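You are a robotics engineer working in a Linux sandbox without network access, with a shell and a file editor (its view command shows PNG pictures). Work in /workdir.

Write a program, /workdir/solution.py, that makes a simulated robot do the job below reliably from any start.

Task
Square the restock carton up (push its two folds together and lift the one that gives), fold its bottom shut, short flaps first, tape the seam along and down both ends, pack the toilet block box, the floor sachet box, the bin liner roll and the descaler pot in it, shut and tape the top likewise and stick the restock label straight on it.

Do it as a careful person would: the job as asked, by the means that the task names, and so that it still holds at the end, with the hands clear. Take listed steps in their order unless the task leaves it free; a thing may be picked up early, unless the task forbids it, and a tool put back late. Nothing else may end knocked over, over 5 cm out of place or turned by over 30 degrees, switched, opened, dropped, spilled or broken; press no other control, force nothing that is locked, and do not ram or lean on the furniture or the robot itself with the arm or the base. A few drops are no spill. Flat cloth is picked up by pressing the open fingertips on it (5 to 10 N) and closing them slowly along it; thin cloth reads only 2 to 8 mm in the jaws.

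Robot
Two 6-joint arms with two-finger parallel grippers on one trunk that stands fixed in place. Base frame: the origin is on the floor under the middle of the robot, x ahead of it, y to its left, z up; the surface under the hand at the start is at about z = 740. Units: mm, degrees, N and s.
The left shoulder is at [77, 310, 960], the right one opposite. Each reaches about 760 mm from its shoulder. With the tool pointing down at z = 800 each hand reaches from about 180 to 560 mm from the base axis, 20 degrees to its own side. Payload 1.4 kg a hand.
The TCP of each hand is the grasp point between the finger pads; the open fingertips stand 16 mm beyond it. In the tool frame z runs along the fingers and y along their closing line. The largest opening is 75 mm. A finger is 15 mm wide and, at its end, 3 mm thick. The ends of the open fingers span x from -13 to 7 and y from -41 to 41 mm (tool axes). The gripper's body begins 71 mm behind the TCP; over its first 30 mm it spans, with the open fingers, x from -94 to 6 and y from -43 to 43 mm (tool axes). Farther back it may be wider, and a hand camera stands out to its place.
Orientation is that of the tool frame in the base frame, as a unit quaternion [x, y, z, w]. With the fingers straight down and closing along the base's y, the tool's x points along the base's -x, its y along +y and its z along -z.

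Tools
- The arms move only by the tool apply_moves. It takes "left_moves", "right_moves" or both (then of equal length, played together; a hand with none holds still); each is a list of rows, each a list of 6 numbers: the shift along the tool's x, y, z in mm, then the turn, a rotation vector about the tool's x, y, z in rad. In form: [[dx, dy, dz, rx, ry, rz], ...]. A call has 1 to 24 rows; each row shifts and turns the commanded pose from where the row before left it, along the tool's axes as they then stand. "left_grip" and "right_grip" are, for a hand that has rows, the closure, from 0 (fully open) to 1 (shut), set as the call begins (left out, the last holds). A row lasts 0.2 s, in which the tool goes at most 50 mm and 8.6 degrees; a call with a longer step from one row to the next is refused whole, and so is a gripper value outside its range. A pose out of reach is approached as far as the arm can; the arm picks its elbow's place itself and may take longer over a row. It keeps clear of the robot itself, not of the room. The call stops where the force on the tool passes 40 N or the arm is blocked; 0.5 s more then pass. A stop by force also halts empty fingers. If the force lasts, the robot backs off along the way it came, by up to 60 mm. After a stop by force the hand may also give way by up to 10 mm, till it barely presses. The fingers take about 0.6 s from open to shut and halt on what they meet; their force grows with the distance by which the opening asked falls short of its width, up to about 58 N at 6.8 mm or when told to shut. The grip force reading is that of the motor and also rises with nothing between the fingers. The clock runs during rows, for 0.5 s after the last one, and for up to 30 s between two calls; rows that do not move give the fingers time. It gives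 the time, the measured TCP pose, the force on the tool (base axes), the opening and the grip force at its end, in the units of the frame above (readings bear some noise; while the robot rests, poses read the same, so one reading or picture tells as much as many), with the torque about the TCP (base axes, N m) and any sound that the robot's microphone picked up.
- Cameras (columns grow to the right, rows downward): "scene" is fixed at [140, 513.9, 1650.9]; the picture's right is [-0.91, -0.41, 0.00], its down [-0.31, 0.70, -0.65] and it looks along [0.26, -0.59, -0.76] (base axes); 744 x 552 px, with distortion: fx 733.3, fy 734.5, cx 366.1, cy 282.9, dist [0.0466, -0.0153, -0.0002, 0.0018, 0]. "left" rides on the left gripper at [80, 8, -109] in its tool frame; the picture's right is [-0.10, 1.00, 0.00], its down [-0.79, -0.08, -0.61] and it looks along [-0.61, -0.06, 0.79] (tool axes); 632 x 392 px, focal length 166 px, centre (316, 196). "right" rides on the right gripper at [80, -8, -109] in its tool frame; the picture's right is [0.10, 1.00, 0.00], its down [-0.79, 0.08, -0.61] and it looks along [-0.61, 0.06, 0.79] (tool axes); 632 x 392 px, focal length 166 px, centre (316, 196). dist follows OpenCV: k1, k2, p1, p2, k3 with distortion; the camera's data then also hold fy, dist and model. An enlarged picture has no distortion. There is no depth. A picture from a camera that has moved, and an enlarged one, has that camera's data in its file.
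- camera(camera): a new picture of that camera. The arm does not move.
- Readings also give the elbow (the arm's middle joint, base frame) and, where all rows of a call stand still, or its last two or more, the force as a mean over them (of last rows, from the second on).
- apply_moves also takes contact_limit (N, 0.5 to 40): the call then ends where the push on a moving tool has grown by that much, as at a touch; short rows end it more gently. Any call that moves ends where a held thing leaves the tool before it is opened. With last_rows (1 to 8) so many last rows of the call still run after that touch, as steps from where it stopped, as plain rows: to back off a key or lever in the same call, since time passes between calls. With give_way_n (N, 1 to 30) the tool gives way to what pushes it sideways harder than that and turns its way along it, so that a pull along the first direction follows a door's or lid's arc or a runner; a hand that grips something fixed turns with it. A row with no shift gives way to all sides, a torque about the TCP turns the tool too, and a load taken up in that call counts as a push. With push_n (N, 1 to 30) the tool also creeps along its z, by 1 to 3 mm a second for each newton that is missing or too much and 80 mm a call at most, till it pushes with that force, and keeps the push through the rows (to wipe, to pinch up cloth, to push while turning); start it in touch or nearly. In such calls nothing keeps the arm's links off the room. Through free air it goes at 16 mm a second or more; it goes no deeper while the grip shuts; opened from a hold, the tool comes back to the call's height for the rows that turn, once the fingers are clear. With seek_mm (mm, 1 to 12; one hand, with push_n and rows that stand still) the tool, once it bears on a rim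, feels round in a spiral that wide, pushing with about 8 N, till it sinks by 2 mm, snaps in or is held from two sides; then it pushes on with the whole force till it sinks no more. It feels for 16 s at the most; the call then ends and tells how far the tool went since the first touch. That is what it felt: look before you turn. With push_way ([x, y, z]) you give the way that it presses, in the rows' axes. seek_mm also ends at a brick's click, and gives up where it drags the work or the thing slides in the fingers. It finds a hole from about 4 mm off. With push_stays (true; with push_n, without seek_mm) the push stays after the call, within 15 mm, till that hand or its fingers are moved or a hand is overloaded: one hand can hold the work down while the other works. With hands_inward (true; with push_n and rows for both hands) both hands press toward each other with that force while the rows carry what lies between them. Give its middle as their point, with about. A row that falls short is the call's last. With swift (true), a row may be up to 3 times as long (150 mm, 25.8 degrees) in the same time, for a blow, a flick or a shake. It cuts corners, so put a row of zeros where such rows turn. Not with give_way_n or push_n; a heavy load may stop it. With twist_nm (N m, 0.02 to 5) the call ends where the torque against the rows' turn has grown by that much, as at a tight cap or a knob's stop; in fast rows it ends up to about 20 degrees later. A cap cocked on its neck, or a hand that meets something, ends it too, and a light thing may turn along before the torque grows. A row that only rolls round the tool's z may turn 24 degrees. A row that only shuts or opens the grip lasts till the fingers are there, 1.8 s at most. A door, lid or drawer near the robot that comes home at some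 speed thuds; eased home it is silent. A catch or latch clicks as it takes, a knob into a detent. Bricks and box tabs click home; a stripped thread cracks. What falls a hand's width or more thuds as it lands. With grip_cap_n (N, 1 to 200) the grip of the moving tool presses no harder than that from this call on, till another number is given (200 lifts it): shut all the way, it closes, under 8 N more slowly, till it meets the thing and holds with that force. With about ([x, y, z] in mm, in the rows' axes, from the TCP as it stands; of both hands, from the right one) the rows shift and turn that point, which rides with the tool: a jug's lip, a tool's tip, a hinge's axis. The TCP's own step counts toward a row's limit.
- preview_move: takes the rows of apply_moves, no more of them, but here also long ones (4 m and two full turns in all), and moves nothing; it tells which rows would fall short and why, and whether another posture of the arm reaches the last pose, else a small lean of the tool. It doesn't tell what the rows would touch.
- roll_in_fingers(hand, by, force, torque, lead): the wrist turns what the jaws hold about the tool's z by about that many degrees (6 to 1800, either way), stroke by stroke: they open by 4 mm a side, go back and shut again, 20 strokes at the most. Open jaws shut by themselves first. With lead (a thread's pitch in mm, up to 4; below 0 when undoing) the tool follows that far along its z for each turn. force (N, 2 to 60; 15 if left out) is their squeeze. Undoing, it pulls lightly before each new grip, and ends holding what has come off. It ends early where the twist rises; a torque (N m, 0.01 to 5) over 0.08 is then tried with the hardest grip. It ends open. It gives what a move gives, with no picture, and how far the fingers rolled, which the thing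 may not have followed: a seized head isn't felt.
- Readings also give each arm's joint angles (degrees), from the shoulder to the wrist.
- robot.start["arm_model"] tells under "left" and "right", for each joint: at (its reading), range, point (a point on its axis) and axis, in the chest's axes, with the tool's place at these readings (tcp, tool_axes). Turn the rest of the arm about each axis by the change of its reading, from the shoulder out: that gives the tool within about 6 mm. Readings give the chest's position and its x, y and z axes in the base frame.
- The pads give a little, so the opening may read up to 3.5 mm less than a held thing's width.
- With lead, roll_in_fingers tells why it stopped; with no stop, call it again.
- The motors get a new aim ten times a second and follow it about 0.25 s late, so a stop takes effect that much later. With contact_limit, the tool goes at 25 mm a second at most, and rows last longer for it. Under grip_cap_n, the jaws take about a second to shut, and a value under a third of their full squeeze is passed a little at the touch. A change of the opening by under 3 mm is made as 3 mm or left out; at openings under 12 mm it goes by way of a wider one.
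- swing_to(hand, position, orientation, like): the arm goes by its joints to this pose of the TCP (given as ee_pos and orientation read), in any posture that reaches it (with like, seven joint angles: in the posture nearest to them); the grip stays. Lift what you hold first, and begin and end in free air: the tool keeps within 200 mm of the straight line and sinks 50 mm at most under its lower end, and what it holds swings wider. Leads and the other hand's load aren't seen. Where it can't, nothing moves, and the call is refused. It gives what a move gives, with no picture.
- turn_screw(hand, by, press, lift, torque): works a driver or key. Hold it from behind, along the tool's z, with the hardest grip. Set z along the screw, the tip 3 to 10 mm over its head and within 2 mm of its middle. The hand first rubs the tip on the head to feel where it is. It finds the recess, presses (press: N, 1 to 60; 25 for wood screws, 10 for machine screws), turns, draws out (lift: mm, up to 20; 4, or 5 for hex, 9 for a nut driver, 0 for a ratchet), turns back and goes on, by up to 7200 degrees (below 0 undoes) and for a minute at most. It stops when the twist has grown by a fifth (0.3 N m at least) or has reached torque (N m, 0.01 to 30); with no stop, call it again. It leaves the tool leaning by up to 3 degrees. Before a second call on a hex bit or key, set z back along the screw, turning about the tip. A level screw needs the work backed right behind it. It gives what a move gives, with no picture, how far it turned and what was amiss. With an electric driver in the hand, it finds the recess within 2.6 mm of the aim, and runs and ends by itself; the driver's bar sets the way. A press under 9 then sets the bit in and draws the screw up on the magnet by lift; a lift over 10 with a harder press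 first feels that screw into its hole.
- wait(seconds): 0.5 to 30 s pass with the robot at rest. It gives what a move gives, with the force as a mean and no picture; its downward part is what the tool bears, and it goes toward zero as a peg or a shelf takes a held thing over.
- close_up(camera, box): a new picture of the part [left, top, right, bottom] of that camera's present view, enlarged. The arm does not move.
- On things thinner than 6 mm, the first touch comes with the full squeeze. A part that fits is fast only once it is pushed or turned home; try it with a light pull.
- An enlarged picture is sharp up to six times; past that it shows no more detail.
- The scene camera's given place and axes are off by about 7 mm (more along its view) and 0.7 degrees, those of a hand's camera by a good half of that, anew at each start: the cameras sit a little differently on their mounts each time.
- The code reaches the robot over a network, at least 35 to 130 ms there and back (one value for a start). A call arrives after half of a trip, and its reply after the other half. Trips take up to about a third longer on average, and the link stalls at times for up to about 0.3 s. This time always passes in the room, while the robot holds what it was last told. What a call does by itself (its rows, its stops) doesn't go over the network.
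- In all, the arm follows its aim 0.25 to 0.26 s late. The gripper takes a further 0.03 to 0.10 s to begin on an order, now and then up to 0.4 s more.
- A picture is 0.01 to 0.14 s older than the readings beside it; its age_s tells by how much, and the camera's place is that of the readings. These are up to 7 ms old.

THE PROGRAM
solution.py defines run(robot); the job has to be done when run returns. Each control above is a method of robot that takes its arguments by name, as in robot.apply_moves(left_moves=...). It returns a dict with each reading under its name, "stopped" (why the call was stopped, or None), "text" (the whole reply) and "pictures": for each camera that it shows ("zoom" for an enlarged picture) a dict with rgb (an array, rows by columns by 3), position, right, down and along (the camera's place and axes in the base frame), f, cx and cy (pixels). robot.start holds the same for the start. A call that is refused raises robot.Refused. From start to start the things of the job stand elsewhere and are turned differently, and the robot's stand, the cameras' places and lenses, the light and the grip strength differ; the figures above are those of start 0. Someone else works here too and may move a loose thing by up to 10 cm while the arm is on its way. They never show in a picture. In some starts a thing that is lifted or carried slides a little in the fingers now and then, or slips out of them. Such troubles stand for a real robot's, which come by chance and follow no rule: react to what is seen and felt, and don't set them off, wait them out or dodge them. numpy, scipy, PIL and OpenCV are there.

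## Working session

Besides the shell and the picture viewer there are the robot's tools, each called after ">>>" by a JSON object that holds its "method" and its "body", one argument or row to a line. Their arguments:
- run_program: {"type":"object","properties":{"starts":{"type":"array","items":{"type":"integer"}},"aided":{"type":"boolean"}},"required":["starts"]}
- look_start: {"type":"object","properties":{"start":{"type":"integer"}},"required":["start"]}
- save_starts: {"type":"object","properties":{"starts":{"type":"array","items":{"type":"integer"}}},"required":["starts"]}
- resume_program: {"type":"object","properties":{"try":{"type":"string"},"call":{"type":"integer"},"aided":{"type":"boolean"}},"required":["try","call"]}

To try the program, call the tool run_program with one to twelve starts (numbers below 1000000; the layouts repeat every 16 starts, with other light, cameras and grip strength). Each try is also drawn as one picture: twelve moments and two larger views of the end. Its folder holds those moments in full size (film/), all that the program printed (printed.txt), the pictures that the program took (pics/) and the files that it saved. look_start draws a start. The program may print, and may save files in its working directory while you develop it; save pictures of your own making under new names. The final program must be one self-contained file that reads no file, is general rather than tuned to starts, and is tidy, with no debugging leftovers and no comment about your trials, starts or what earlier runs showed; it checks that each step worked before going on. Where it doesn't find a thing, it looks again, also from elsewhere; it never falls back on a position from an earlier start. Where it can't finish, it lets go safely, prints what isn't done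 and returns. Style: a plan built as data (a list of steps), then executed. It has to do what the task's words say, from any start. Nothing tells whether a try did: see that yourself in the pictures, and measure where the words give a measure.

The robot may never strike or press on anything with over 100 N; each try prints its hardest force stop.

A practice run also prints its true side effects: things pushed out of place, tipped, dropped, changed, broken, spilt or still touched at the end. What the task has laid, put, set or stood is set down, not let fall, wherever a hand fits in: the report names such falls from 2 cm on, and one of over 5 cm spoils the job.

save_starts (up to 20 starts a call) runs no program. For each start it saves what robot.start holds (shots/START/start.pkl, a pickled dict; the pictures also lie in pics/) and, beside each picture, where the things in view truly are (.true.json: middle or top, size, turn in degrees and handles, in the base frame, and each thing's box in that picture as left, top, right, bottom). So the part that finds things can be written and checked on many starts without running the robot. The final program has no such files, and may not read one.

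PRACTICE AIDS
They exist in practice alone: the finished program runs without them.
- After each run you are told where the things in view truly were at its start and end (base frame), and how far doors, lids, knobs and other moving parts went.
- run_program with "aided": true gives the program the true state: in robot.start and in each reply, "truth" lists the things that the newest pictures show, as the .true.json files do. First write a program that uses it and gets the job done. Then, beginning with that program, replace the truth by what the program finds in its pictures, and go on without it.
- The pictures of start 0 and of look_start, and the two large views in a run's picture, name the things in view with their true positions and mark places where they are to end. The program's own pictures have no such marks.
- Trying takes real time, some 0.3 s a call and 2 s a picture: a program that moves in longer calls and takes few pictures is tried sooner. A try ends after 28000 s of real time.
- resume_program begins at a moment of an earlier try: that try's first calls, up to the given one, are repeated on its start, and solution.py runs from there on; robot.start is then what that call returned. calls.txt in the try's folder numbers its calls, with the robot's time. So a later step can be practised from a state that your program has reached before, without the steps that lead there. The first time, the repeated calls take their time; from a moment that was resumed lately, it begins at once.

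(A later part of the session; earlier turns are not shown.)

```bash
cd /workdir; cat job.py
```

```text
from scene import *


class Opening(Carrying):
    """Making room, squaring the carton up and turning it."""

    @staticmethod
    def beside(path, point, way):
        """Where a fingertip comes in, presses at a point of a thing that goes along a path, and leaves;
        and the ways in which it presses. The path rests for two moments at either end."""
        ways, back, over = path[:, :3, :3] @ way, np.zeros((len(path), 1)), np.zeros((len(path), 1))
        back[[0, 1, -2, -1]], over[[0, -1]] = 19, 30
        return place(path, point) - back * ways + over * UP, ways

    def clamp(self, tracks, ways, force, width=0):
        """Take a thing between the hands, lead it along their tracks and let it go."""
        left, right = self.arms
        self.gather([tracks[left][0], tracks[right][0]], (width, 0))
        self.move({arm: track[1:3] for arm, track in tracks.items()}, mm=9)
        spans = []
        for k in range(2, len(tracks[left]) - 2):
            self.move({arm: track[k] for arm, track in tracks.items()}, {arm: force * ways[arm][k] for arm in tracks}, mm=13, deg=4)
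            spans.append(np.linalg.norm(left.tip - right.tip))
            if k % 2: self.watch(f'clamped {spans[-1]:.0f}', 650, (left.tip + right.tip) / 2)
            if spans[-1] < spans[0] - 8 - force:
                raise Failed('the carton has slipped from between the hands')
        self.move({arm: [arm.now, shifted(arm.now, (track[-2] - track[-3])[:3, 3]), shifted(arm.now, (track[-1] - track[-3])[:3, 3])]
                   for arm, track in tracks.items()}, dict.fromkeys(tracks, np.zeros((3, 3))), mm=10)

    def shove(self, name, goal, choices, force, steep):
        """Slide a thing over the table between two fingertips. Each choice gives a point and a way to press for each hand."""
        path = np.array([between(self.at[name], goal, t) for t in np.linspace(-0.5, 1.5, 9).clip(0, 1)])
        room, plans = [[*TRUNK, *self.room(name), *self.shape(T)] for T in path], []
        for grips in choices:
            tracks, ways, scores = {}, {}, []
            others = [block(pose(point), (150, 150, 2000)) for point in place(path, grips[1][0])]
            for arm, grip in zip(self.arms, grips):
                points, ways[arm] = self.beside(path, *grip)
                bite = ways[arm] @ STANCES[:, :, 2].T + 0.35 * (ways[arm] @ STANCES[:, :, 0].T).clip(None, 0)
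                tracks[arm], score = arm.stroke(points, [near + [other] for near, other in zip(room, others)], arm.hand(0, 20),
                                                4 * unit(ways[arm] - steep * UP) @ STANCES[:, :, 2].T - 1e5 * (bite < -0.1))
                others = [arm.body(T, 0, 55) for T in tracks[arm]]
                scores.append(score)
            plans.append((min(scores), tracks, ways))
        score, tracks, ways = max(plans, key=lambda plan: plan[0])
        self.note('shove', 'both', 'score', score)
        if score <= 0:
            raise Failed(f'the hands cannot reach to slide the {name}')
        self.clamp(tracks, ways, force)
        self.at[name] = goal
        self.look(name, 50, 20)

    def move_carton(self, goal):
        self.shove('carton', goal, [[([side * (LONG / 2 + 5), 50, 10], [-side, 0, 0]) for side in (1, -1)]], 6, 0.6)

    def move_flat(self, goal):
        folds = [[([FOLD_A + 4, y, -1], [-1, 0, 0]), ([FOLD_C - 4, y, -1], [1, 0, 0])] for y in (30, -45, 110)]
        flaps = [[([x, 139 * side, -1], [0, -side, 0]) for side in sides] for x in (50, -85) for sides in ((1, -1), (-1, 1))]
        self.shove('flat carton', goal, folds + flaps, 3.5, 2.2)

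    def squaring(self, flat):
        """For each hand: the best track along which to open a flat carton, the point that does it, and its score."""
        along, near = flat[:3, 0], flat[:3, 1]
        inward, away, flip = grid([24, 30, 36, 43], np.arange(-10, 51, 6), [1, -1])
        arc = np.array([0, 30, 60, 90, 115, 140])
        paths = {self.left: [[FOLD_A + 12, 0, 60], [FOLD_A + 12, 0, 1], [FOLD_A - 5, 0, 1]],
                 self.right: np.r_[[[FOLD_C - 22, 0, 60], [FOLD_C - 22, 0, 0]], np.c_[FOLD_B - 175 * cos(arc), 0 * arc, 7 + 165 * sin(arc)]]}
        plans = {}
        for arm, path in paths.items():
            way = -UP - arm.side * np.outer(np.tan(np.radians(inward)), along) - np.outer(np.tan(np.radians(away)), near)
            point = TIP - np.outer(flip, [0, 20, 0]) * (arm is self.right)
            tracks = pose(place(flat, path), axes(way, flip[:, None] * near)[:, None], point[:, None])
            scores = arm.rate(tracks, [[*TRUNK, *self.room('flat carton')]] * len(path), arm.hand(40 * (arm is self.right), 35))
            liking = -np.abs(away - 16) / 80 - np.abs(inward - (43 if arm is self.left else 30)) / 25
            k = np.argmax(np.where(scores > 0, scores.clip(None, 1) + liking, scores - 9))
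            plans[arm] = tracks[k], point[k], min(scores[k], (arm.strength(tracks[k, 1], -arm.side * along) - 14) / 3.5)
        return plans

    def choose_station(self):
        """The spot nearest to the arms' favourite where the carton has room to stand and turn."""
        spots = np.transpose(grid(np.arange(400, 490, 10), np.arange(-190, -80, 10), [TABLE + 20]))
        lack = (140 - self.inside(spots)).clip(0) + (185 - clearance(spots[:, None] + [NONE, 40 * UP], 0, self.room('flat carton')[1:])).clip(0)
        self.station = spots[np.argmin(2 * lack + np.linalg.norm(spots[:, :2] - STATION, axis=1)), :2]

    def squaring_place(self):
        """The pose nearest to the flat carton's own at which both hands reach its folds well."""
        flat = self.at['flat carton']
        x, y, turn = grid(*[np.arange(-200, 201, 25)] * 2, np.arange(-45, 46, 15))
        poses = pose(flat[:3, 3] + np.c_[x, y, 0 * x], spin(UP, turn) @ flat[:3, :3])
        rim = dotted(rectangle(FOLD_C, FOLD_A, -136, 136, 4), 60)[0]
        here, there, room = place(flat, rim), place(poses, rim), self.room('flat carton')[1:]
        away, gap = np.linalg.norm(there - here, axis=-1).mean(1), clearance(here, 0, room)
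        free = np.all([clearance(here + t * (there - here), 0, room) > min(30, gap + 30 * t) for t in (0.25, 0.5, 0.75, 1)], 0)
        free = free & (self.inside(there).min(1) > -20) | (away < 1)
        for goal in poses[free][np.argsort(away[free])]:
            if min(score for _, _, score in self.squaring(goal).values()) > (0.5 if np.allclose(goal, flat) else 1.1):
                return goal
        raise Failed('there is no place to square the carton up')

    def clear_goods(self, flats):
        """Move the goods that lie where the flat carton or the opened one needs room, or that it would shut in."""
        keep_out = self.keep_out() + [block(flat, (440, 300, 200), [-80, 0, 0]) for flat in flats]
        with self.without('flat carton', *GOODS):
            keep_out += [arm.body(plan[0][1], 40, 15) for arm, plan in self.squaring(flats[-1]).items()]
            guns = [T for T in (self.at['tape gun'], self.gun_readying()[3]) if T is not None]
        keep_out += [(place(T, GUN[:, :3]), GUN[:, 3] + 32) for T in guns]
        box = self.facing(self.station, UPRIGHT, PACKING)
        for name in [*GOODS] * 2:
            later = max(self.on_table(arm, name, self.at[name][None], self.grips(name)[0], carton(box, Form(lower=SHUT))).max()
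                        for arm in self.arms)
            if self.intrusion(name, keep_out) > 5 or later < 0.2:
                way = self.staging(name, box, keep_out, 0.45)
                if way[0] > 0.12:
                    self.carry(name, *way)

    def make_room(self):
        """Choose where the carton is to stand, clear the goods from there and slide the flat carton within reach."""
        if 'carton' in self.at:
            return
        if self.attempt > 1:
            self.ready_gun()
        for _ in range(3):
            with self.without(*GOODS):
                self.choose_station()
                flat, goal = self.at['flat carton'], self.squaring_place()
            self.note('station', self.station, 'flat', step(flat, goal))
            self.clear_goods([between(flat, goal, t) for t in np.linspace(0, 1, 4)])
            if np.allclose(goal, flat):
                break
            self.move_flat(goal)
        self.choose_station()

    def square_up(self):
        """Push the two folds together, lift the one that gives, and bend the walls over till they stay square."""
        left, right = self.arms
        if 'carton' in self.at:
            return
        plans = self.squaring(self.at['flat carton'])
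        self.note('square', 'both', 'score', min(plan[2] for plan in plans.values()))
        if min(score for _, _, score in plans.values()) < 0.25:
            raise Failed('the hands cannot reach the folds')
        self.gather([track[0] for track, _, _ in plans.values()], (0, 40))
        self.confirm('flat carton')
        flat, right.point = self.at['flat carton'], plans[right][1]
        along = flat[:3, 0]

        def to(arm, point):
            return pose(point, plans[arm][0][0, :3, :3], arm.point)

        def arc(angles, lower=0):
            angles, lower = np.asarray(angles), np.asarray(lower)
            return to(right, fold + np.outer(172 - 172 * cos(angles) - 0.5 * lower, along) + np.outer(172 * sin(angles) - lower, UP))

        def squeeze(force, track):
            track = np.reshape(track, (-1, 4, 4))
            self.move({left: [left.aim] * len(track), right: track}, {left: -force * along - 8 * UP, right: force * along}, mm=4)
            if np.linalg.norm(right.working - place(right.aim, right.point)) > 12 + force:
                raise Failed('a fingertip has slipped off its fold')
            return np.linalg.norm(left.working - right.working)

        spots = {left: place(flat, [FOLD_A + 11, 0, 0]), right: place(flat, [FOLD_C - 16, 0, 0])}
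        self.move({arm: to(arm, spot + np.outer([25, 8], UP)) for arm, spot in spots.items()}, mm=10)
        self.move({arm: to(arm, spot) for arm, spot in spots.items()}, dict.fromkeys(self.arms, -2 * UP), mm=3)
        table = right.working[2]
        self.note('table', left.working, right.working)
        if max(table, left.working[2]) > TABLE + 12:
            raise Failed('a fingertip has not come down on the table')
        self.move({left: to(left, left.working), right: to(right, right.working + 6 * UP)}, {left: -8 * UP, right: NONE})
        fold = np.r_[(left.working - (FOLD_A - FOLD_C + 4) * along)[:2], table + 5]
        self.go(right, to(right, fold), mm=4)
        self.go(right, to(right, fold + 3 * along), push=3 * along, mm=4)
        fold, hardest, miss = right.working - 1.5 * along, min(24, *[arm.strength(arm.now, -arm.side * along) for arm in self.arms]), 0
        hook = np.outer([-10, -12, -10, -4, 2], along) + np.outer([4, 24, 0, 0, 0], UP)
        for rise in np.array([7.2, 8.2, 6.3, 9]) - 0.8 * (self.attempt % 3):
            fold[2] = table + rise
            for _ in range(8):
                self.go(right, to(right, fold + hook - miss * UP), push=np.zeros((5, 3)), mm=6)
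                self.note(rise, right.working - fold, 'miss', miss)
                if abs(right.working[2] - fold[2]) < 0.8:
                    break
                miss += 0.75 * (right.working[2] - fold[2])
            squeeze(4, right.aim)
            shut = squeeze(10, to(right, right.working - 1.5 * along + UP))
            squeeze(hardest, shifted(right.aim, 10 * UP))
            self.go(right, arc([8, 14]), mm=4)
            span = squeeze(10, arc([22, 30]))
            self.watch('lifted', 600, flat[:3, 3] - 85 * along)
            self.note(shut, span)
            if span < shut - 7:
                break
            squeeze(4, arc([20, 10, 0]))
        else:
            raise Failed('the flat carton does not give')
        flat = shifted(flat, along * ((left.working - flat[:3, 3]) @ along - FOLD_A))
        angles = np.arange(35, 91, 5)
        forces = np.interp(angles, [35, 60, 90], [7, 4, 3])[:, None] * along
        self.move({left: [left.aim] * len(angles), right: arc(angles, np.interp(angles, [35, 80], [0, 20]))},
                  {left: -forces - 6 * UP, right: forces - 3 * UP}, mm=15)
        self.move({left: left.aim, right: right.aim}, {left: NONE, right: along - 12 * UP})
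        del self.at['flat carton']
        self.box = pose(place(flat, [-15, 0, WIDE / 2]), axes(flat[:3, 1], along))
        self.go(left, shifted(left.aim, 25 * along + 30 * UP))
        self.park(left)
        self.watch('pressed', 600, flat[:3, 3] + 80 * UP)
        self.go(right, shifted(arc(np.arange(95, 141, 5), 18), -10 * along), push=-5 * UP, mm=10)
        self.watch('over', 600, flat[:3, 3] + 80 * UP)
        self.go(right, shifted(arc(np.arange(135, 84, -5), 18), -10 * along), push=-2 * UP, mm=15)
        self.go(right, [shifted(right.aim, 25 * UP - 8 * along), shifted(right.aim, 55 * UP - 50 * along)], push=NONE, mm=12)
        right.point = TIP
        self.box, self.form = shifted(self.box, -30 * along), Form(corner=80)
        self.look('carton', 50, 15)

    def stand_up(self, height, turn):
        """Tip the carton, which lies open toward the robot, upright by its upper long flap."""
        arm, start, goal = self.right, self.box, self.facing(self.station, height, turn)
        if start[2, 2] > 0.5:
            return
        edge = np.array([0, WIDE / 2 + 2, TABLE - goal[2, 3]])
        here = pose(place(start, edge), start[:3, :3])
        there = pose(place(goal, edge), goal[:3, :3] @ spin([1, 0, 0], -90))
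        pivots = np.array([here] * 4 + [shifted(here, 22 * UP), shifted(there, 22 * UP)] + [there] * 5)
        skew, flip = grid(np.arange(-45, 46, 15), [1, -1])
        corners = np.transpose(grid([-122, 122], [-87], [edge[2], 50]))
        plans = []
        for tip, top in zip(*grid([28, 36, 45], [62, 70, 80, 90])):
            angles = np.r_[0, 0, tip / 2, tip, tip, 50, 50, top, (top + 90) / 2, 90, 90]
            boxes = pivots @ pose(NONE, spin([1, 0, 0], angles), edge)
            loose = spin([-1, 0, 0], angles - angles.clip(tip, top))
            jaws = loose @ (spin([0, 1, 0], skew) @ axes(-UP, flip[:, None] * [1, 0, 0]))[:, None]
            tracks = boxes @ pose([-WIDE / 2 * cos(self.form.corner), -WIDE / 2, RIM[3] + 62], jaws)
            tracks[:, [0, -1]] = tracks[:, [0, -1]] @ pose(-55 * UP)
            scores = arm.rate(tracks, [[*TRUNK, *self.room(), *self.shape(T)[:-2]] for T in boxes], arm.hand(50))
            scores = np.minimum(scores, 0.5 + clearance(place(boxes, corners), 0, self.room()[1:]).min() / 30)
            merit = np.where(scores > 0, scores.clip(None, 0.8) - np.abs(skew) / 200 + (tip + top) / 150, scores - 9)
            plans.append((merit.max(), tracks[merit.argmax()], top))
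        merit, track, top = max(plans, key=lambda plan: plan[0])
        self.note('stand up', 'right', 'score', merit, 'top', top, 'z', track[0, :3, 2].round(1))
        if merit < -1:
            raise Failed('the right hand cannot reach to stand the carton up')
< truncated lines 240-381 >
...([0, 0, 3, 5, 6, 9])[:, None]
        shapes = [self.shape(upper=(90, 90, max(a, 55) + 8, self.form.upper[3])) + [left.body()] for a in angles]
        track = self.stroke(right, points, shapes, right.hand(0, 20), 'fold a long flap')
        self.reach(right, track[0], 0)
        self.go(right, track[1:3], push=forces[1:3], mm=8)
        if left.push.any():
            self.go(left, left.aim, push=NONE, width=30)
            self.go(left, left.aim @ pose(-60 * UP), mm=12)
        self.go(right, track[3:], push=forces[3:], mm=8)
        self.watch('near shut')
        self.bears(right, 'the near flap does')
        self.reform(upper=(90, 90, 90, self.form.upper[3]))
        self.look('carton', arms=[left])

    def bend_far(self):
        """Bend the far flap in with the left hand, far enough to stay leaning."""
        left, right = self.arms
        if self.form.upper[3]:
            return
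        track = self.pinch_track(3, [0, 0, 25, 50, 70, 50, 36, 36], np.array([self.box] * 8), [[right.body()]] * 8)
        self.reach(left, track[0], 50)
        self.go(left, track[1], mm=15)
        self.pinch(left)
        self.go(left, track[2:5], push=np.outer([-5, -5, -5], UP), mm=6, deg=3)
        self.reform(upper=(90, 90, 90, 36))
        self.watch('bent')
        self.go(left, track[5:7], push=NONE, mm=8, deg=4)
        self.go(left, left.aim, width=30)
        self.go(left, track[7], mm=12)

    def shut_far(self):
        """Shut the far flap with the open left hand, which then bears on both sides of the seam."""
        left, right, box = self.left, self.right, self.box
        angles = np.r_[10, 30, 45, 60, 75, 90]
        points, normals = self.flap_point(3, angles, 64, 85)
        tilt, flip = grid(np.arange(0, 61, 10), [0, 180])
        tracks = pose(points + 22 * box[:3, 1] - 2 * normals, leaning(heading(box[:3, 0]) + 180, tilt, flip)[:, None], TIP)
        track = self.best(left, tracks, [self.shape(upper=SHUT) + [right.body()]] * 6, left.hand(44, 25), 'hold the flaps')
        self.reach(left, track[0], 44)
        self.go(left, track[1:], push=-normals[1:] * np.array([0, 2.5, 5, 6.5, 10])[:, None], mm=8)
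        self.move({left: left.aim, right: right.aim}, {left: -15 * UP, right: NONE})
        self.go(right, shifted(right.aim, 40 * UP), mm=12)
        self.watch('held')
        self.bears(left, 'the long flaps do')
        self.reform(upper=SHUT)
        self.look('carton', arms=[right])

    def roll(self, frame, path, hold, cant=0):
        """Lead the gun's roller along rows of (x, z, lean, push along the seam, push down), while the left
        hand keeps the carton where it is. Returns how often the tape was heard to unroll."""
        left, right, seam = self.left, self.right, frame[:3, 0]
        x, z, lean, along, down = np.transpose(path)
        self.move({right: gun_pose(frame, x, z, lean, cant) @ TAPING_GRIP, left: [left.aim] * len(x)},
                  {right: np.outer(along, seam) - np.outer(down, UP), left: -np.outer(0.65 * along, seam) - hold * UP}, mm=7, deg=3)
        self.roller(path[-1])
        if np.linalg.norm(right.working - place(right.aim, right.point)) > 28:
            raise Failed('the roller is stuck')
        return self.heard.count('rip')

    def hold_aside(self):
        """Move the left hand from the seam to where it holds the carton out of the tape gun's way."""
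        left, right, box = self.left, self.right, self.box
        ahead = [(10, 10, 95), (60, 10, 110), (112, 10, 128), (144, 0, 145), (134, -20, 155), (134, -62, 155), (140, -60, 115)]
        bodies = [right.body(gun_pose(box, *row) @ TAPING_GRIP, berth=70) for row in ahead]
        x, k = grid([20, 60, 95], np.flatnonzero(STANCES[:, 2, 2] < -0.5))
        spots = pose(place(box, np.c_[x, 0 * x - 55, 0 * x + TOP + 2]), STANCES[k], TIP)
        hold = self.best(left, spots[:, None], [self.shape() + bodies], left.hand(0, 30), 'hold the carton', -x / 200)[0]
        self.go(left, left.aim, push=NONE)
        self.go(left, shifted(left.aim, 25 * UP + 10 * box[:3, 0]), mm=10)
        self.reach(left, shifted(hold, 25 * UP), 0)
        self.go(left, hold, mm=8)
        self.go(left, hold, push=-8 * UP)
        self.watch('half')

    def tape(self):
        """Roll one strip up the near end wall, along the seam and down the far end wall, and cut it there."""
        left, right, box = self.left, self.right, self.box
        self.fetch('tape gun', right, TAPING_GRIP)
        right.point = place(np.linalg.inv(TAPING_GRIP), NONE)
        self.reach(right, gun_pose(box, -165, -66, 80) @ TAPING_GRIP)
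        self.roll(box, [(-135, -66, 80, 0, 0), (-133, -66, 80, 5, 0)], 15)
        frame = box @ pose([place(np.linalg.inv(box), right.working)[0] + 133, 0, 0])
        near = self.roll(frame, [(-133, -7, 80, 5, -0.8)], 15)
        if not near:
            raise Failed('the tape does not take on the end wall')
        self.roll(frame, [(-135, -7, 80, 0, 0), (-141, 0, 82, 0, 0), (-139, 20, 85, 0, 0), (-128, 28, 88, 0, 0), (-111, 28, 90, 0, 0)], 15)
        along = self.roll(frame, [(-111, 14, 90, 0, 1), (-111, 11, 90, 0, 7)], 12)
        frame = frame @ pose([0, 0, place(np.linalg.inv(box), right.working)[2] - TOP - 11])
        along += self.roll(frame, [(-60, 11, 92, 0.5, 7)], 12) + self.roll(frame, [(10, 11, 95, 0.5, 7)], 12)
        self.hold_aside()
        along += self.roll(frame, [(112, 11, 128, 0.5, 7)], 8)
        self.roll(frame, [(112, 12, 130, 0, 0), (120, 24, 134, 0, 0), (140, 20, 140, 0, 0), (150, 2, 148, 0, 0), (148, -16, 155, 0, 0)], 12, 3)
        far = self.roll(frame, [(136, -16, 155, 0, 0), (134, -16, 155, -4.5, 0)], 15, 3)
        frame = frame @ pose([place(np.linalg.inv(frame), right.working)[0] - 134, 0, 0])
        far += self.roll(frame, [(134, -66, 155, -4.5, 0.5)], 15, 3)
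        self.note('rips', near, along, far)
        for lean in (130, 122, 114):
            self.roll(frame, [(max(136, 122 + 12 * cos(lean) + 28.6 * sin(lean)), -64, lean, -4.5, 0)], 15)
            if 'snap' in self.heard:
                break
        self.roll(frame, [(140, -62, lean, 0, 0), (160, -50, 125, 0, 0), (165, 35, 115, 0, 0)], 5)
        self.go(left, left.aim, push=NONE)
        self.go(left, shifted(left.aim, 40 * UP), mm=10)
        self.reform(taped=True)
        self.watch('taped')
        self.park(left)
        self.set_down()
        views = self.look('carton', 40, 15)
        self.watch('taped2', 400)
        seam = self.shows(views, place(self.box, dotted(rectangle(-115, 115, -8, 8, TOP), 10)[0]), 'orange')
        self.note('seam', seam)
        if seam < 0.6 or not far:
            raise Failed('the tape does not cover the seam and both ends')


class Job(Closing):
    """The whole job."""

    def labelling(self, box):
        """The best way to lay the label on the carton at this pose: its score, the arm and the grip."""
        tilt, skew, flip = grid([15, 22, 29, 36], np.arange(-45, 46, 15), [1, -1])
        grips = pose([0, -44, 0], spin(UP, skew) @ axes(np.c_[0 * tilt, cos(tilt), -sin(tilt)], flip[:, None] * [1, 0, 0]), TIP)
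        picks, puts, ways = self.at['label'] @ grips, box @ LABEL_PLACE @ grips, []
        room = [[*TRUNK, *self.room(), *self.shape(box)]] * 3
        for arm in self.arms:
            scores = np.minimum(*[arm.rate(np.stack([T @ pose(-50 * UP), T, shifted(T, 70 * UP)], 1), room, arm.hand(width, bare))
                                  for T, width, bare in ((picks, 24, 30), (puts, 10, 50))])
            scores = np.where(scores > 0, scores.clip(None, 0.9) - np.abs(skew) / 100 - np.abs(tilt - 25) / 100, scores - 1)
            ways.append((scores.max(), arm, grips[scores.argmax()]))
        return max(ways, key=lambda way: way[0])

    def present(self):
        """Move the carton to where a hand can lay the label on it."""
        x, y, turn = grid([-40, 0, 40], [-80, -40, 0], [75, 90, 105])
        boxes = pose(np.c_[self.station + np.c_[x, y], 0 * x + UPRIGHT], spin(UP, turn))
        rim = place(boxes, dotted(rectangle(-122, 122, -87, 87, 0), 60)[0])
        boxes = boxes[(clearance(rim, 0, self.room()[1:]) > 20) & (self.inside(rim).min(1) > 0)]
        merits = [self.labelling(box)[0] - np.linalg.norm(step(self.box, box) * [1, 1, 1, 0, 0, 100]) / 600 for box in boxes]
        if merits and max(merits) > self.labelling(self.box)[0] + 0.1:
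            self.move_carton(boxes[np.argmax(merits)])

    def peel_label(self):
        """Pinch the label by its free end and lift it off its feeder."""
        if self.label:
            return
        score, arm, grip = self.labelling(self.box)
        self.note('label', arm.name, 'score', score, grip[:3, 2])
        if score < -1:
            raise Failed('no hand can bring the label to the carton')
        self.park(self.other(arm))
        self.reach(arm, self.at['label'] @ grip @ pose(-50 * UP), 26)
        self.confirm('label', [arm])
        pick = self.at['label'] @ grip
        self.go(arm, pick, mm=10)
        self.settle(arm, place(pick, TIP))
        self.go(arm, arm.aim, width=0)
        self.watch('pinched', 300, pick[:3, 3], arm.name)
        self.go(arm, shifted(pick, 95 * UP), mm=6)
        self.watch('peeled', 300, arm.tip, arm.name)
        points = place(self.at['label'], filled(LABEL))
        left_behind = self.shows(self.glance(points, arms=[arm]), points, 'white')
        self.note('left behind', left_behind)
        if left_behind > 0.7:
            raise Failed('the label is still on its feeder')
        x, y = grid([-30, 0, 30], [0, 30])
        arm.held = np.c_[place(np.linalg.inv(grip), np.c_[x, y - 10, -25 - y]), np.full(6, 22)]
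        self.label = arm, grip

    def dabbing(self, arm, points, others):
        """The best track in which a fingertip comes down on these points of the label, and its score."""
        points = place(self.box @ LABEL_PLACE, np.c_[points, np.zeros(len(points))])
        stances = STANCES[STANCES[:, 2, 2] < -0.5]
        tracks = pose(points, stances[:, None], TIP)
        scores = arm.rate(tracks, [[*TRUNK, *self.room(), *self.shape(), *others]] * len(points), arm.hand(0, 30))
        scores = np.where(scores > 0, scores.clip(None, 1) - stances[:, 2, 2], scores)
        self.note('dab', arm.name, 'score', scores.max(), stances[scores.argmax(), :, 2])
        return tracks[scores.argmax()], scores.max()

    def press(self, arm, T):
        self.go(arm, [shifted(T, 22 * UP), shifted(T, 6 * UP)], mm=16)
        self.go(arm, [T, T], push=np.outer([2, 7], -UP))

    def lift(self, arm):
        self.go(arm, [arm.aim, shifted(arm.aim, 22 * UP)], push=np.zeros((2, 3)), mm=11)

    def lay_label(self):
        """Bring the label's hanging end down on the carton first, lay the rest after it, and hold it
        down with the other hand while the fingers come off its glue."""
        if not self.label:
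            return
        arm, grip = self.label
        helper, droop = self.other(arm), np.array([60, 44, 33, 22, 11, 0])
        way = self.box @ LABEL_PLACE @ pose(np.c_[0 * droop, 97 - 97 * cos(droop.clip(0, 44)), 105 * sin(droop)]) @ grip
        self.reach(arm, way[0])
        self.watch('over', 400)
        arm.held = NOTHING
        self.go(arm, way[1:], mm=6)
        self.go(arm, arm.aim, push=-3 * UP)
        self.watch('laid', 400)
        track, score = self.dabbing(helper, [(0, 30)], [arm.body(width=12, berth=60)])
        if score > 0:
            self.reach(helper, shifted(track[0], 22 * UP), 0)
            self.press(helper, track[0])
        self.go(arm, arm.aim, push=NONE, width=12)
        self.label = None
        self.watch('opened', 400)
        self.go(arm, [way[-1] @ pose(-25 * UP), way[-1] @ pose(-60 * UP)], mm=6)
        self.watch('let go', 400)
        self.lift(helper)

    def smooth_label(self):
        """Press the label down all over, and see that it lies on the carton's top."""
        self.clear()
        self.look('carton')
        points = [(0, 0), (24, -38), (-24, -38), (-24, 0), (-24, 38), (24, 38), (24, 0)]
        arm, (track, score) = max(((arm, self.dabbing(arm, points, [])) for arm in self.arms), key=lambda way: way[1][1])
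        if score <= 0:
            raise Failed('no hand can reach the label')
        self.reach(arm, shifted(track[0], 22 * UP), 0)
        for T in track:
            self.press(arm, T)
            self.lift(arm)
        self.watch('dabbed', 400)
        T, shares, _ = MODELS['stuck label'].fit(self.look('carton'), self.box @ LABEL_PLACE, 30, 20)
        off = step(self.box @ LABEL_PLACE, T)
        self.note('stuck', off[:2], np.degrees(off[5]), shares * 100)
        if shares[0] < 0.6:
            raise Failed('the label is not on the carton')
        if abs(np.degrees(off[5])) > 8:
            print(f'The label is stuck {abs(np.degrees(off[5])):.0f} degrees askew.')


class Step(NamedTuple):
    what: str
    action: Callable
    args: tuple = ()
    back: int = 0       # how many earlier steps a failure undoes


def closing(end):
    return [Step('lay the tape gun ready', Job.ready_gun),
            Step(f'fold the short {end} flaps in', Job.fold_short),
            Step(f'bend the near {end} flap over them', Job.bend_near, back=1),
            Step(f'shut the near {end} flap', Job.shut_near),
            Step(f'bend the far {end} flap', Job.bend_far, back=1),
            Step(f'shut the far {end} flap', Job.shut_far, back=2),
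            Step(f'tape the {end}', Job.tape, back=6)]


PLAN = [Step('find the things', Job.take_stock),
        Step('make room for the carton', Job.make_room),
        Step('square the carton up', Job.square_up, back=1),
        Step('stand it bottom up', Job.stand_up, (ON_FLAPS, FOLDING)),
        *closing('bottom'),
        Step('lay the carton on its side', Job.turn_over),
        Step('stand it on its bottom', Job.stand_up, (UPRIGHT, PACKING)),
        *[Step(f'pack the {name}', Job.pack, (name,)) for name in GOODS],
        *closing('top'),
        Step('put the tape gun back', Job.return_gun),
        Step('turn the carton for the label', Job.present),
        Step('peel the label off', Job.peel_label),
        Step('lay the label on the carton', Job.lay_label),
        Step('press the label down', Job.smooth_label),
        Step('draw the hands clear', Job.clear)]
TRIES = 5


def execute(job, k=0):
    failures = [0] * len(PLAN)
    while k < len(PLAN):
        what, action, args, back = PLAN[k]
        job.attempt = failures[k]
        job.begin(k, what)
        try:
            action(job, *args)
            k += 1
        except (Failed, job.robot.Refused) as trouble:
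            print(f'Could not {what}: {trouble}.')
            job.trouble(trouble)
            failures[k] += 1
            job.recover()
            if failures[k] == TRIES:
                print('Not done: ' + '; '.join(later.what for later in PLAN[k:]) + '.')
                return
            k -= back
    print('The job is done.')


def run(robot):
    execute(Job(robot))
```

```bash
cd /workdir; sed -n 238,384p job.py
```

```text
        if merit < -1:
            raise Failed('the right hand cannot reach to stand the carton up')
        self.park(self.left)
        self.reach(arm, track[0], 60)
        track[:5] = self.confirm('carton', [arm]) @ track[:5]
        self.go(arm, track[1:4], mm=11)
        self.pinch(arm)
        self.watch('pinched')
        self.maybe = [(goal, self.form)]
        self.go(arm, track[4:7], mm=15, deg=4)
        self.go(arm, track[7], mm=10, deg=3)
        self.watch('tipped')
        self.go(arm, arm.aim, width=18)
        self.go(arm, track[8:10], mm=10)
        self.go(arm, arm.aim, width=44)
        self.go(arm, shifted(track[10], 10 * UP), mm=14)
        self.box, self.maybe = goal, [(goal @ pose(edge, spin([1, 0, 0], -90), edge), self.form)]
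        self.look('carton', 40, 15)
        if self.box[2, 2] < 0.5:
            raise Failed('the carton has fallen back')

    def turn_over(self):
        """Clamp the carton by its end walls, close to the near side so that its weight helps, give it
        a quarter turn and set it down on its side."""
        left, right = self.arms
        if self.box[2, 2] < 0.5:
            return
        start, form, axis = self.box @ pose(NONE, spin([1, 0, 0], 180)), Form(lower=SHUT), np.array([0, -56, 9])
        goal = self.facing(self.station + [30, 0], TABLE, 85)
        roll, height, part = np.transpose([(0, 127, 0)] * 3 + [(6, 160, 0.1), (22, 190, 0.25), (45, 202, 0.35), (68, 200, 0.45),
                                                              (90, 182, 0.55)] + [(90, 141, 1)] * 3)
        spots = place(start, axis) + part[:, None] * (goal[:3, 3] - place(start, axis))
        turns = spin(UP, wrap(heading(goal[:3, 0]) - heading(start[:3, 0])) * (2 * part).clip(0, 1)) @ spin(start[:3, 0], roll)
        path = pose(np.c_[spots[:, :2], TABLE + height], turns @ start[:3, :3], axis)
        swept = [[block(T, (LONG + BOARD, 330, 330), [0, 0, 25])] for T in path]
        (drives, inward), (pivots, outward) = (self.beside(path, axis + [side * (LONG / 2 + 5), 0, 0], [-side, 0, 0]) for side in (1, -1))
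        twist, first, last = grid(np.arange(0, 360, 15), np.arange(-40, 51, 10), np.arange(-40, 51, 10))
        across = (turns @ (spin(start[:3, 0], twist) @ UP)[:, None, :, None])[..., 0]
        lean = (first[:, None] + (last - first)[:, None] * roll / 90)[..., None]
        jaws = axes(cos(lean) * inward - sin(lean) * across, across)
        tracks = {left: self.best(left, pose(drives, jaws, TIP), swept, left.hand(30, 20), 'turn the carton'),
                  right: self.stroke(right, pivots, swept, right.hand(0, 20), 'turn the carton', 3 * outward @ STANCES[:, :, 2].T)}
        self.maybe = [(path[-1], form)]
        self.clamp(tracks, {left: inward, right: outward}, 8, 30)
        self.maybe, self.box, self.form = [(self.box, self.form)], path[-1], form
        self.watch('set down')
        self.look('carton', 50, 15)
        if self.box[2, 2] > 0.5:
            raise Failed('the carton has not turned')


class Closing(Opening):
    """Folding and taping the upper end of the carton."""

    def flap_point(self, k, angles, radii, along=0):
        """Where a fingertip lies on the outside of an upper flap at these angles, and the flap's outward normals."""
        frames = self.box @ flap_frame(k, angles)
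        return place(frames, [5, along, 0]) + np.reshape(radii, (-1, 1)) * frames[:, :3, 2], frames[:, :3, 0]

    def bears(self, arm, what):
        """Check that a hand which presses on the flaps has come down to the carton's top, and no farther."""
        self.note('bears', arm.name, place(np.linalg.inv(self.box), arm.tip) - TOP * UP)
        if not -22 < arm.tip[2] - self.box[2, 3] - TOP < 22:
            raise Failed(f'{what} not lie flat')

    def fold_short(self):
        """Bend both short flaps in, so far that they spring back to lie nearly flat. The fingertips
        press toward the sharper corners, which brings a skewed carton square."""
        if self.form.upper[2]:
            return
        angles = np.r_[-15, np.linspace(0, 124, 10)]
        shapes = [self.shape(upper=(max(a, 0) + 10, max(a, 0) + 10, 0, 0), corner=90) for a in angles]
        tracks, pushes = {}, {}
        for k, arm in enumerate(self.arms):
            beyond = block(self.box, (300, 300, 2000), [-arm.side * 130, 0, 0])
            points, normals = self.flap_point(k, angles, np.interp(angles, [0, 90], [70, 64]), 2.4 * (90 - self.form.corner))
            others = [[self.left.body(T, 0)] for T in tracks[self.left]] if k else [[beyond]] * len(angles)
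            tracks[arm] = self.stroke(arm, points, [s + o for s, o in zip(shapes, others)], arm.hand(0, 30), 'fold a short flap')
            pushes[arm] = -normals * np.interp(angles, [0, 15, 60, 100], [0, 3.5, 7, 5])[:, None]
        self.gather([track[0] for track in tracks.values()], (0, 0))
        self.move({arm: track[1:] for arm, track in tracks.items()}, {arm: f[1:] for arm, f in pushes.items()}, mm=8)
        self.watch('short in')
        lowest = max(arm.tip[2] for arm in self.arms) - self.box[2, 3]
        self.move({arm: shifted(arm.aim, 75 * UP + 10 * arm.side * self.box[:3, 0]) for arm in self.arms}, dict.fromkeys(self.arms, NONE), mm=15)
        self.reform(upper=(65, 65, 0, 0), corner=90)
        self.watch('free')
        self.note('short flaps', lowest)
        if lowest > TOP:
            raise Failed('a short flap has not gone down')
        self.look('carton')

    def pinch_track(self, k, angles, boxes, others):
        """Poses in which the left hand holds the end of a long flap at these angles; first and last stand back."""
        side = 1 if k == 2 else -1
        skew, flip = grid(np.arange(30, 91, 10), [1, -1])
        jaws = spin([side, 0, 0], skew) @ axes(-UP, flip[:, None] * [0, 1, 0])
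        tracks = boxes @ flap_frame(k, np.array(angles)) @ pose([0, -100 * side, 64], jaws)[:, None]
        tracks[:, [0, -1]] = tracks[:, [0, -1]] @ pose(-60 * UP)
        shapes = [self.shape(T, upper=(90, 90, *self.form.upper[2:])) for T in boxes]
        shapes = [shape[:3 * k + 1] + shape[3 * k + 2:] + more for shape, more in zip(shapes, others)]
        return self.best(self.left, tracks, shapes, self.left.hand(24, 20), 'bend a long flap')

    def bend_near(self):
        """Hold both short flaps down with the right hand while the left bends the near flap over them
        and draws the carton round by it."""
        left, right, box = self.left, self.right, self.box
        if self.form.upper[2]:
            return
        goal = self.facing(self.station, box[2, 3], TAPING)
        head = np.arange(-20, 21, 5)
        bar = pose(place(box, [56, -15, RIM[0] + 2]), leaning(heading(box[:3, 0]) + head, 39, 180), TIP)
        bar = self.best(right, shifted(bar[:, None], np.outer([50, 0], UP)), [self.shape(upper=(115, 115, 0, -60))] * 2,
                        right.hand(0, 20), 'hold the short flaps', -np.abs(head) / 20)
        boxes = np.array([box] * 6 + [between(box, goal, 0.5)] + [goal] * 3)
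        track = self.pinch_track(2, [0, 0, 20, 38, 66, 38, 38, 38, 57, 57], boxes, [[right.body(bar[1], 0)]] * 4 + [[]] * 6)
        self.gather([track[0], bar[0]], (50, 0))
        self.go(left, track[1], mm=15)
        self.pinch(left)
        self.go(left, track[1], push=-7 * UP)
        self.go(right, bar[1], push=-3 * UP, mm=8)
        self.watch('barred')
        self.go(left, track[2:4], push=-6 * UP, mm=6, deg=3)
        self.go(right, shifted(bar[1] @ pose(-20 * UP), 80 * UP), push=NONE, mm=12)
        self.go(left, track[4], push=-5 * UP, mm=6, deg=3)
        self.reform(upper=(88, 88, 55, 0))
        self.watch('bent')
        self.go(left, track[5], push=NONE, mm=8, deg=4)
        self.box, self.maybe = goal, [(box, self.form)]
        self.go(left, track[6:8], mm=10, deg=3)
        self.go(left, track[8], push=-5 * UP, mm=6, deg=3)
        self.watch('turned')
        self.look('carton', 40, 20, [right])

    def shut_near(self):
        """Press the near flap shut with the right hand, once the carton stands as taping needs it."""
        left, right = self.arms
        goal = self.facing(self.station, self.box[2, 3], TAPING)
        self.note('off goal', step(goal, self.box) * [1, 1, 1, 57, 57, 57])
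        if np.linalg.norm(step(goal, self.box) * [1, 1, 0, 0, 0, 200]) > 45:
            self.let_go()
            self.move_carton(goal)
        angles = np.r_[30, 45, 57, 70, 80, 90]
        points, normals = self.flap_point(2, angles, 64, 70)
        forces = -normals * np.array([0, 0, 3, 5, 6, 9])[:, None]
        shapes = [self.shape(upper=(90, 90, max(a, 55) + 8, self.form.upper[3])) + [left.body()] for a in angles]
        track = self.stroke(right, points, shapes, right.hand(0, 20), 'fold a long flap')
        self.reach(right, track[0], 0)
```

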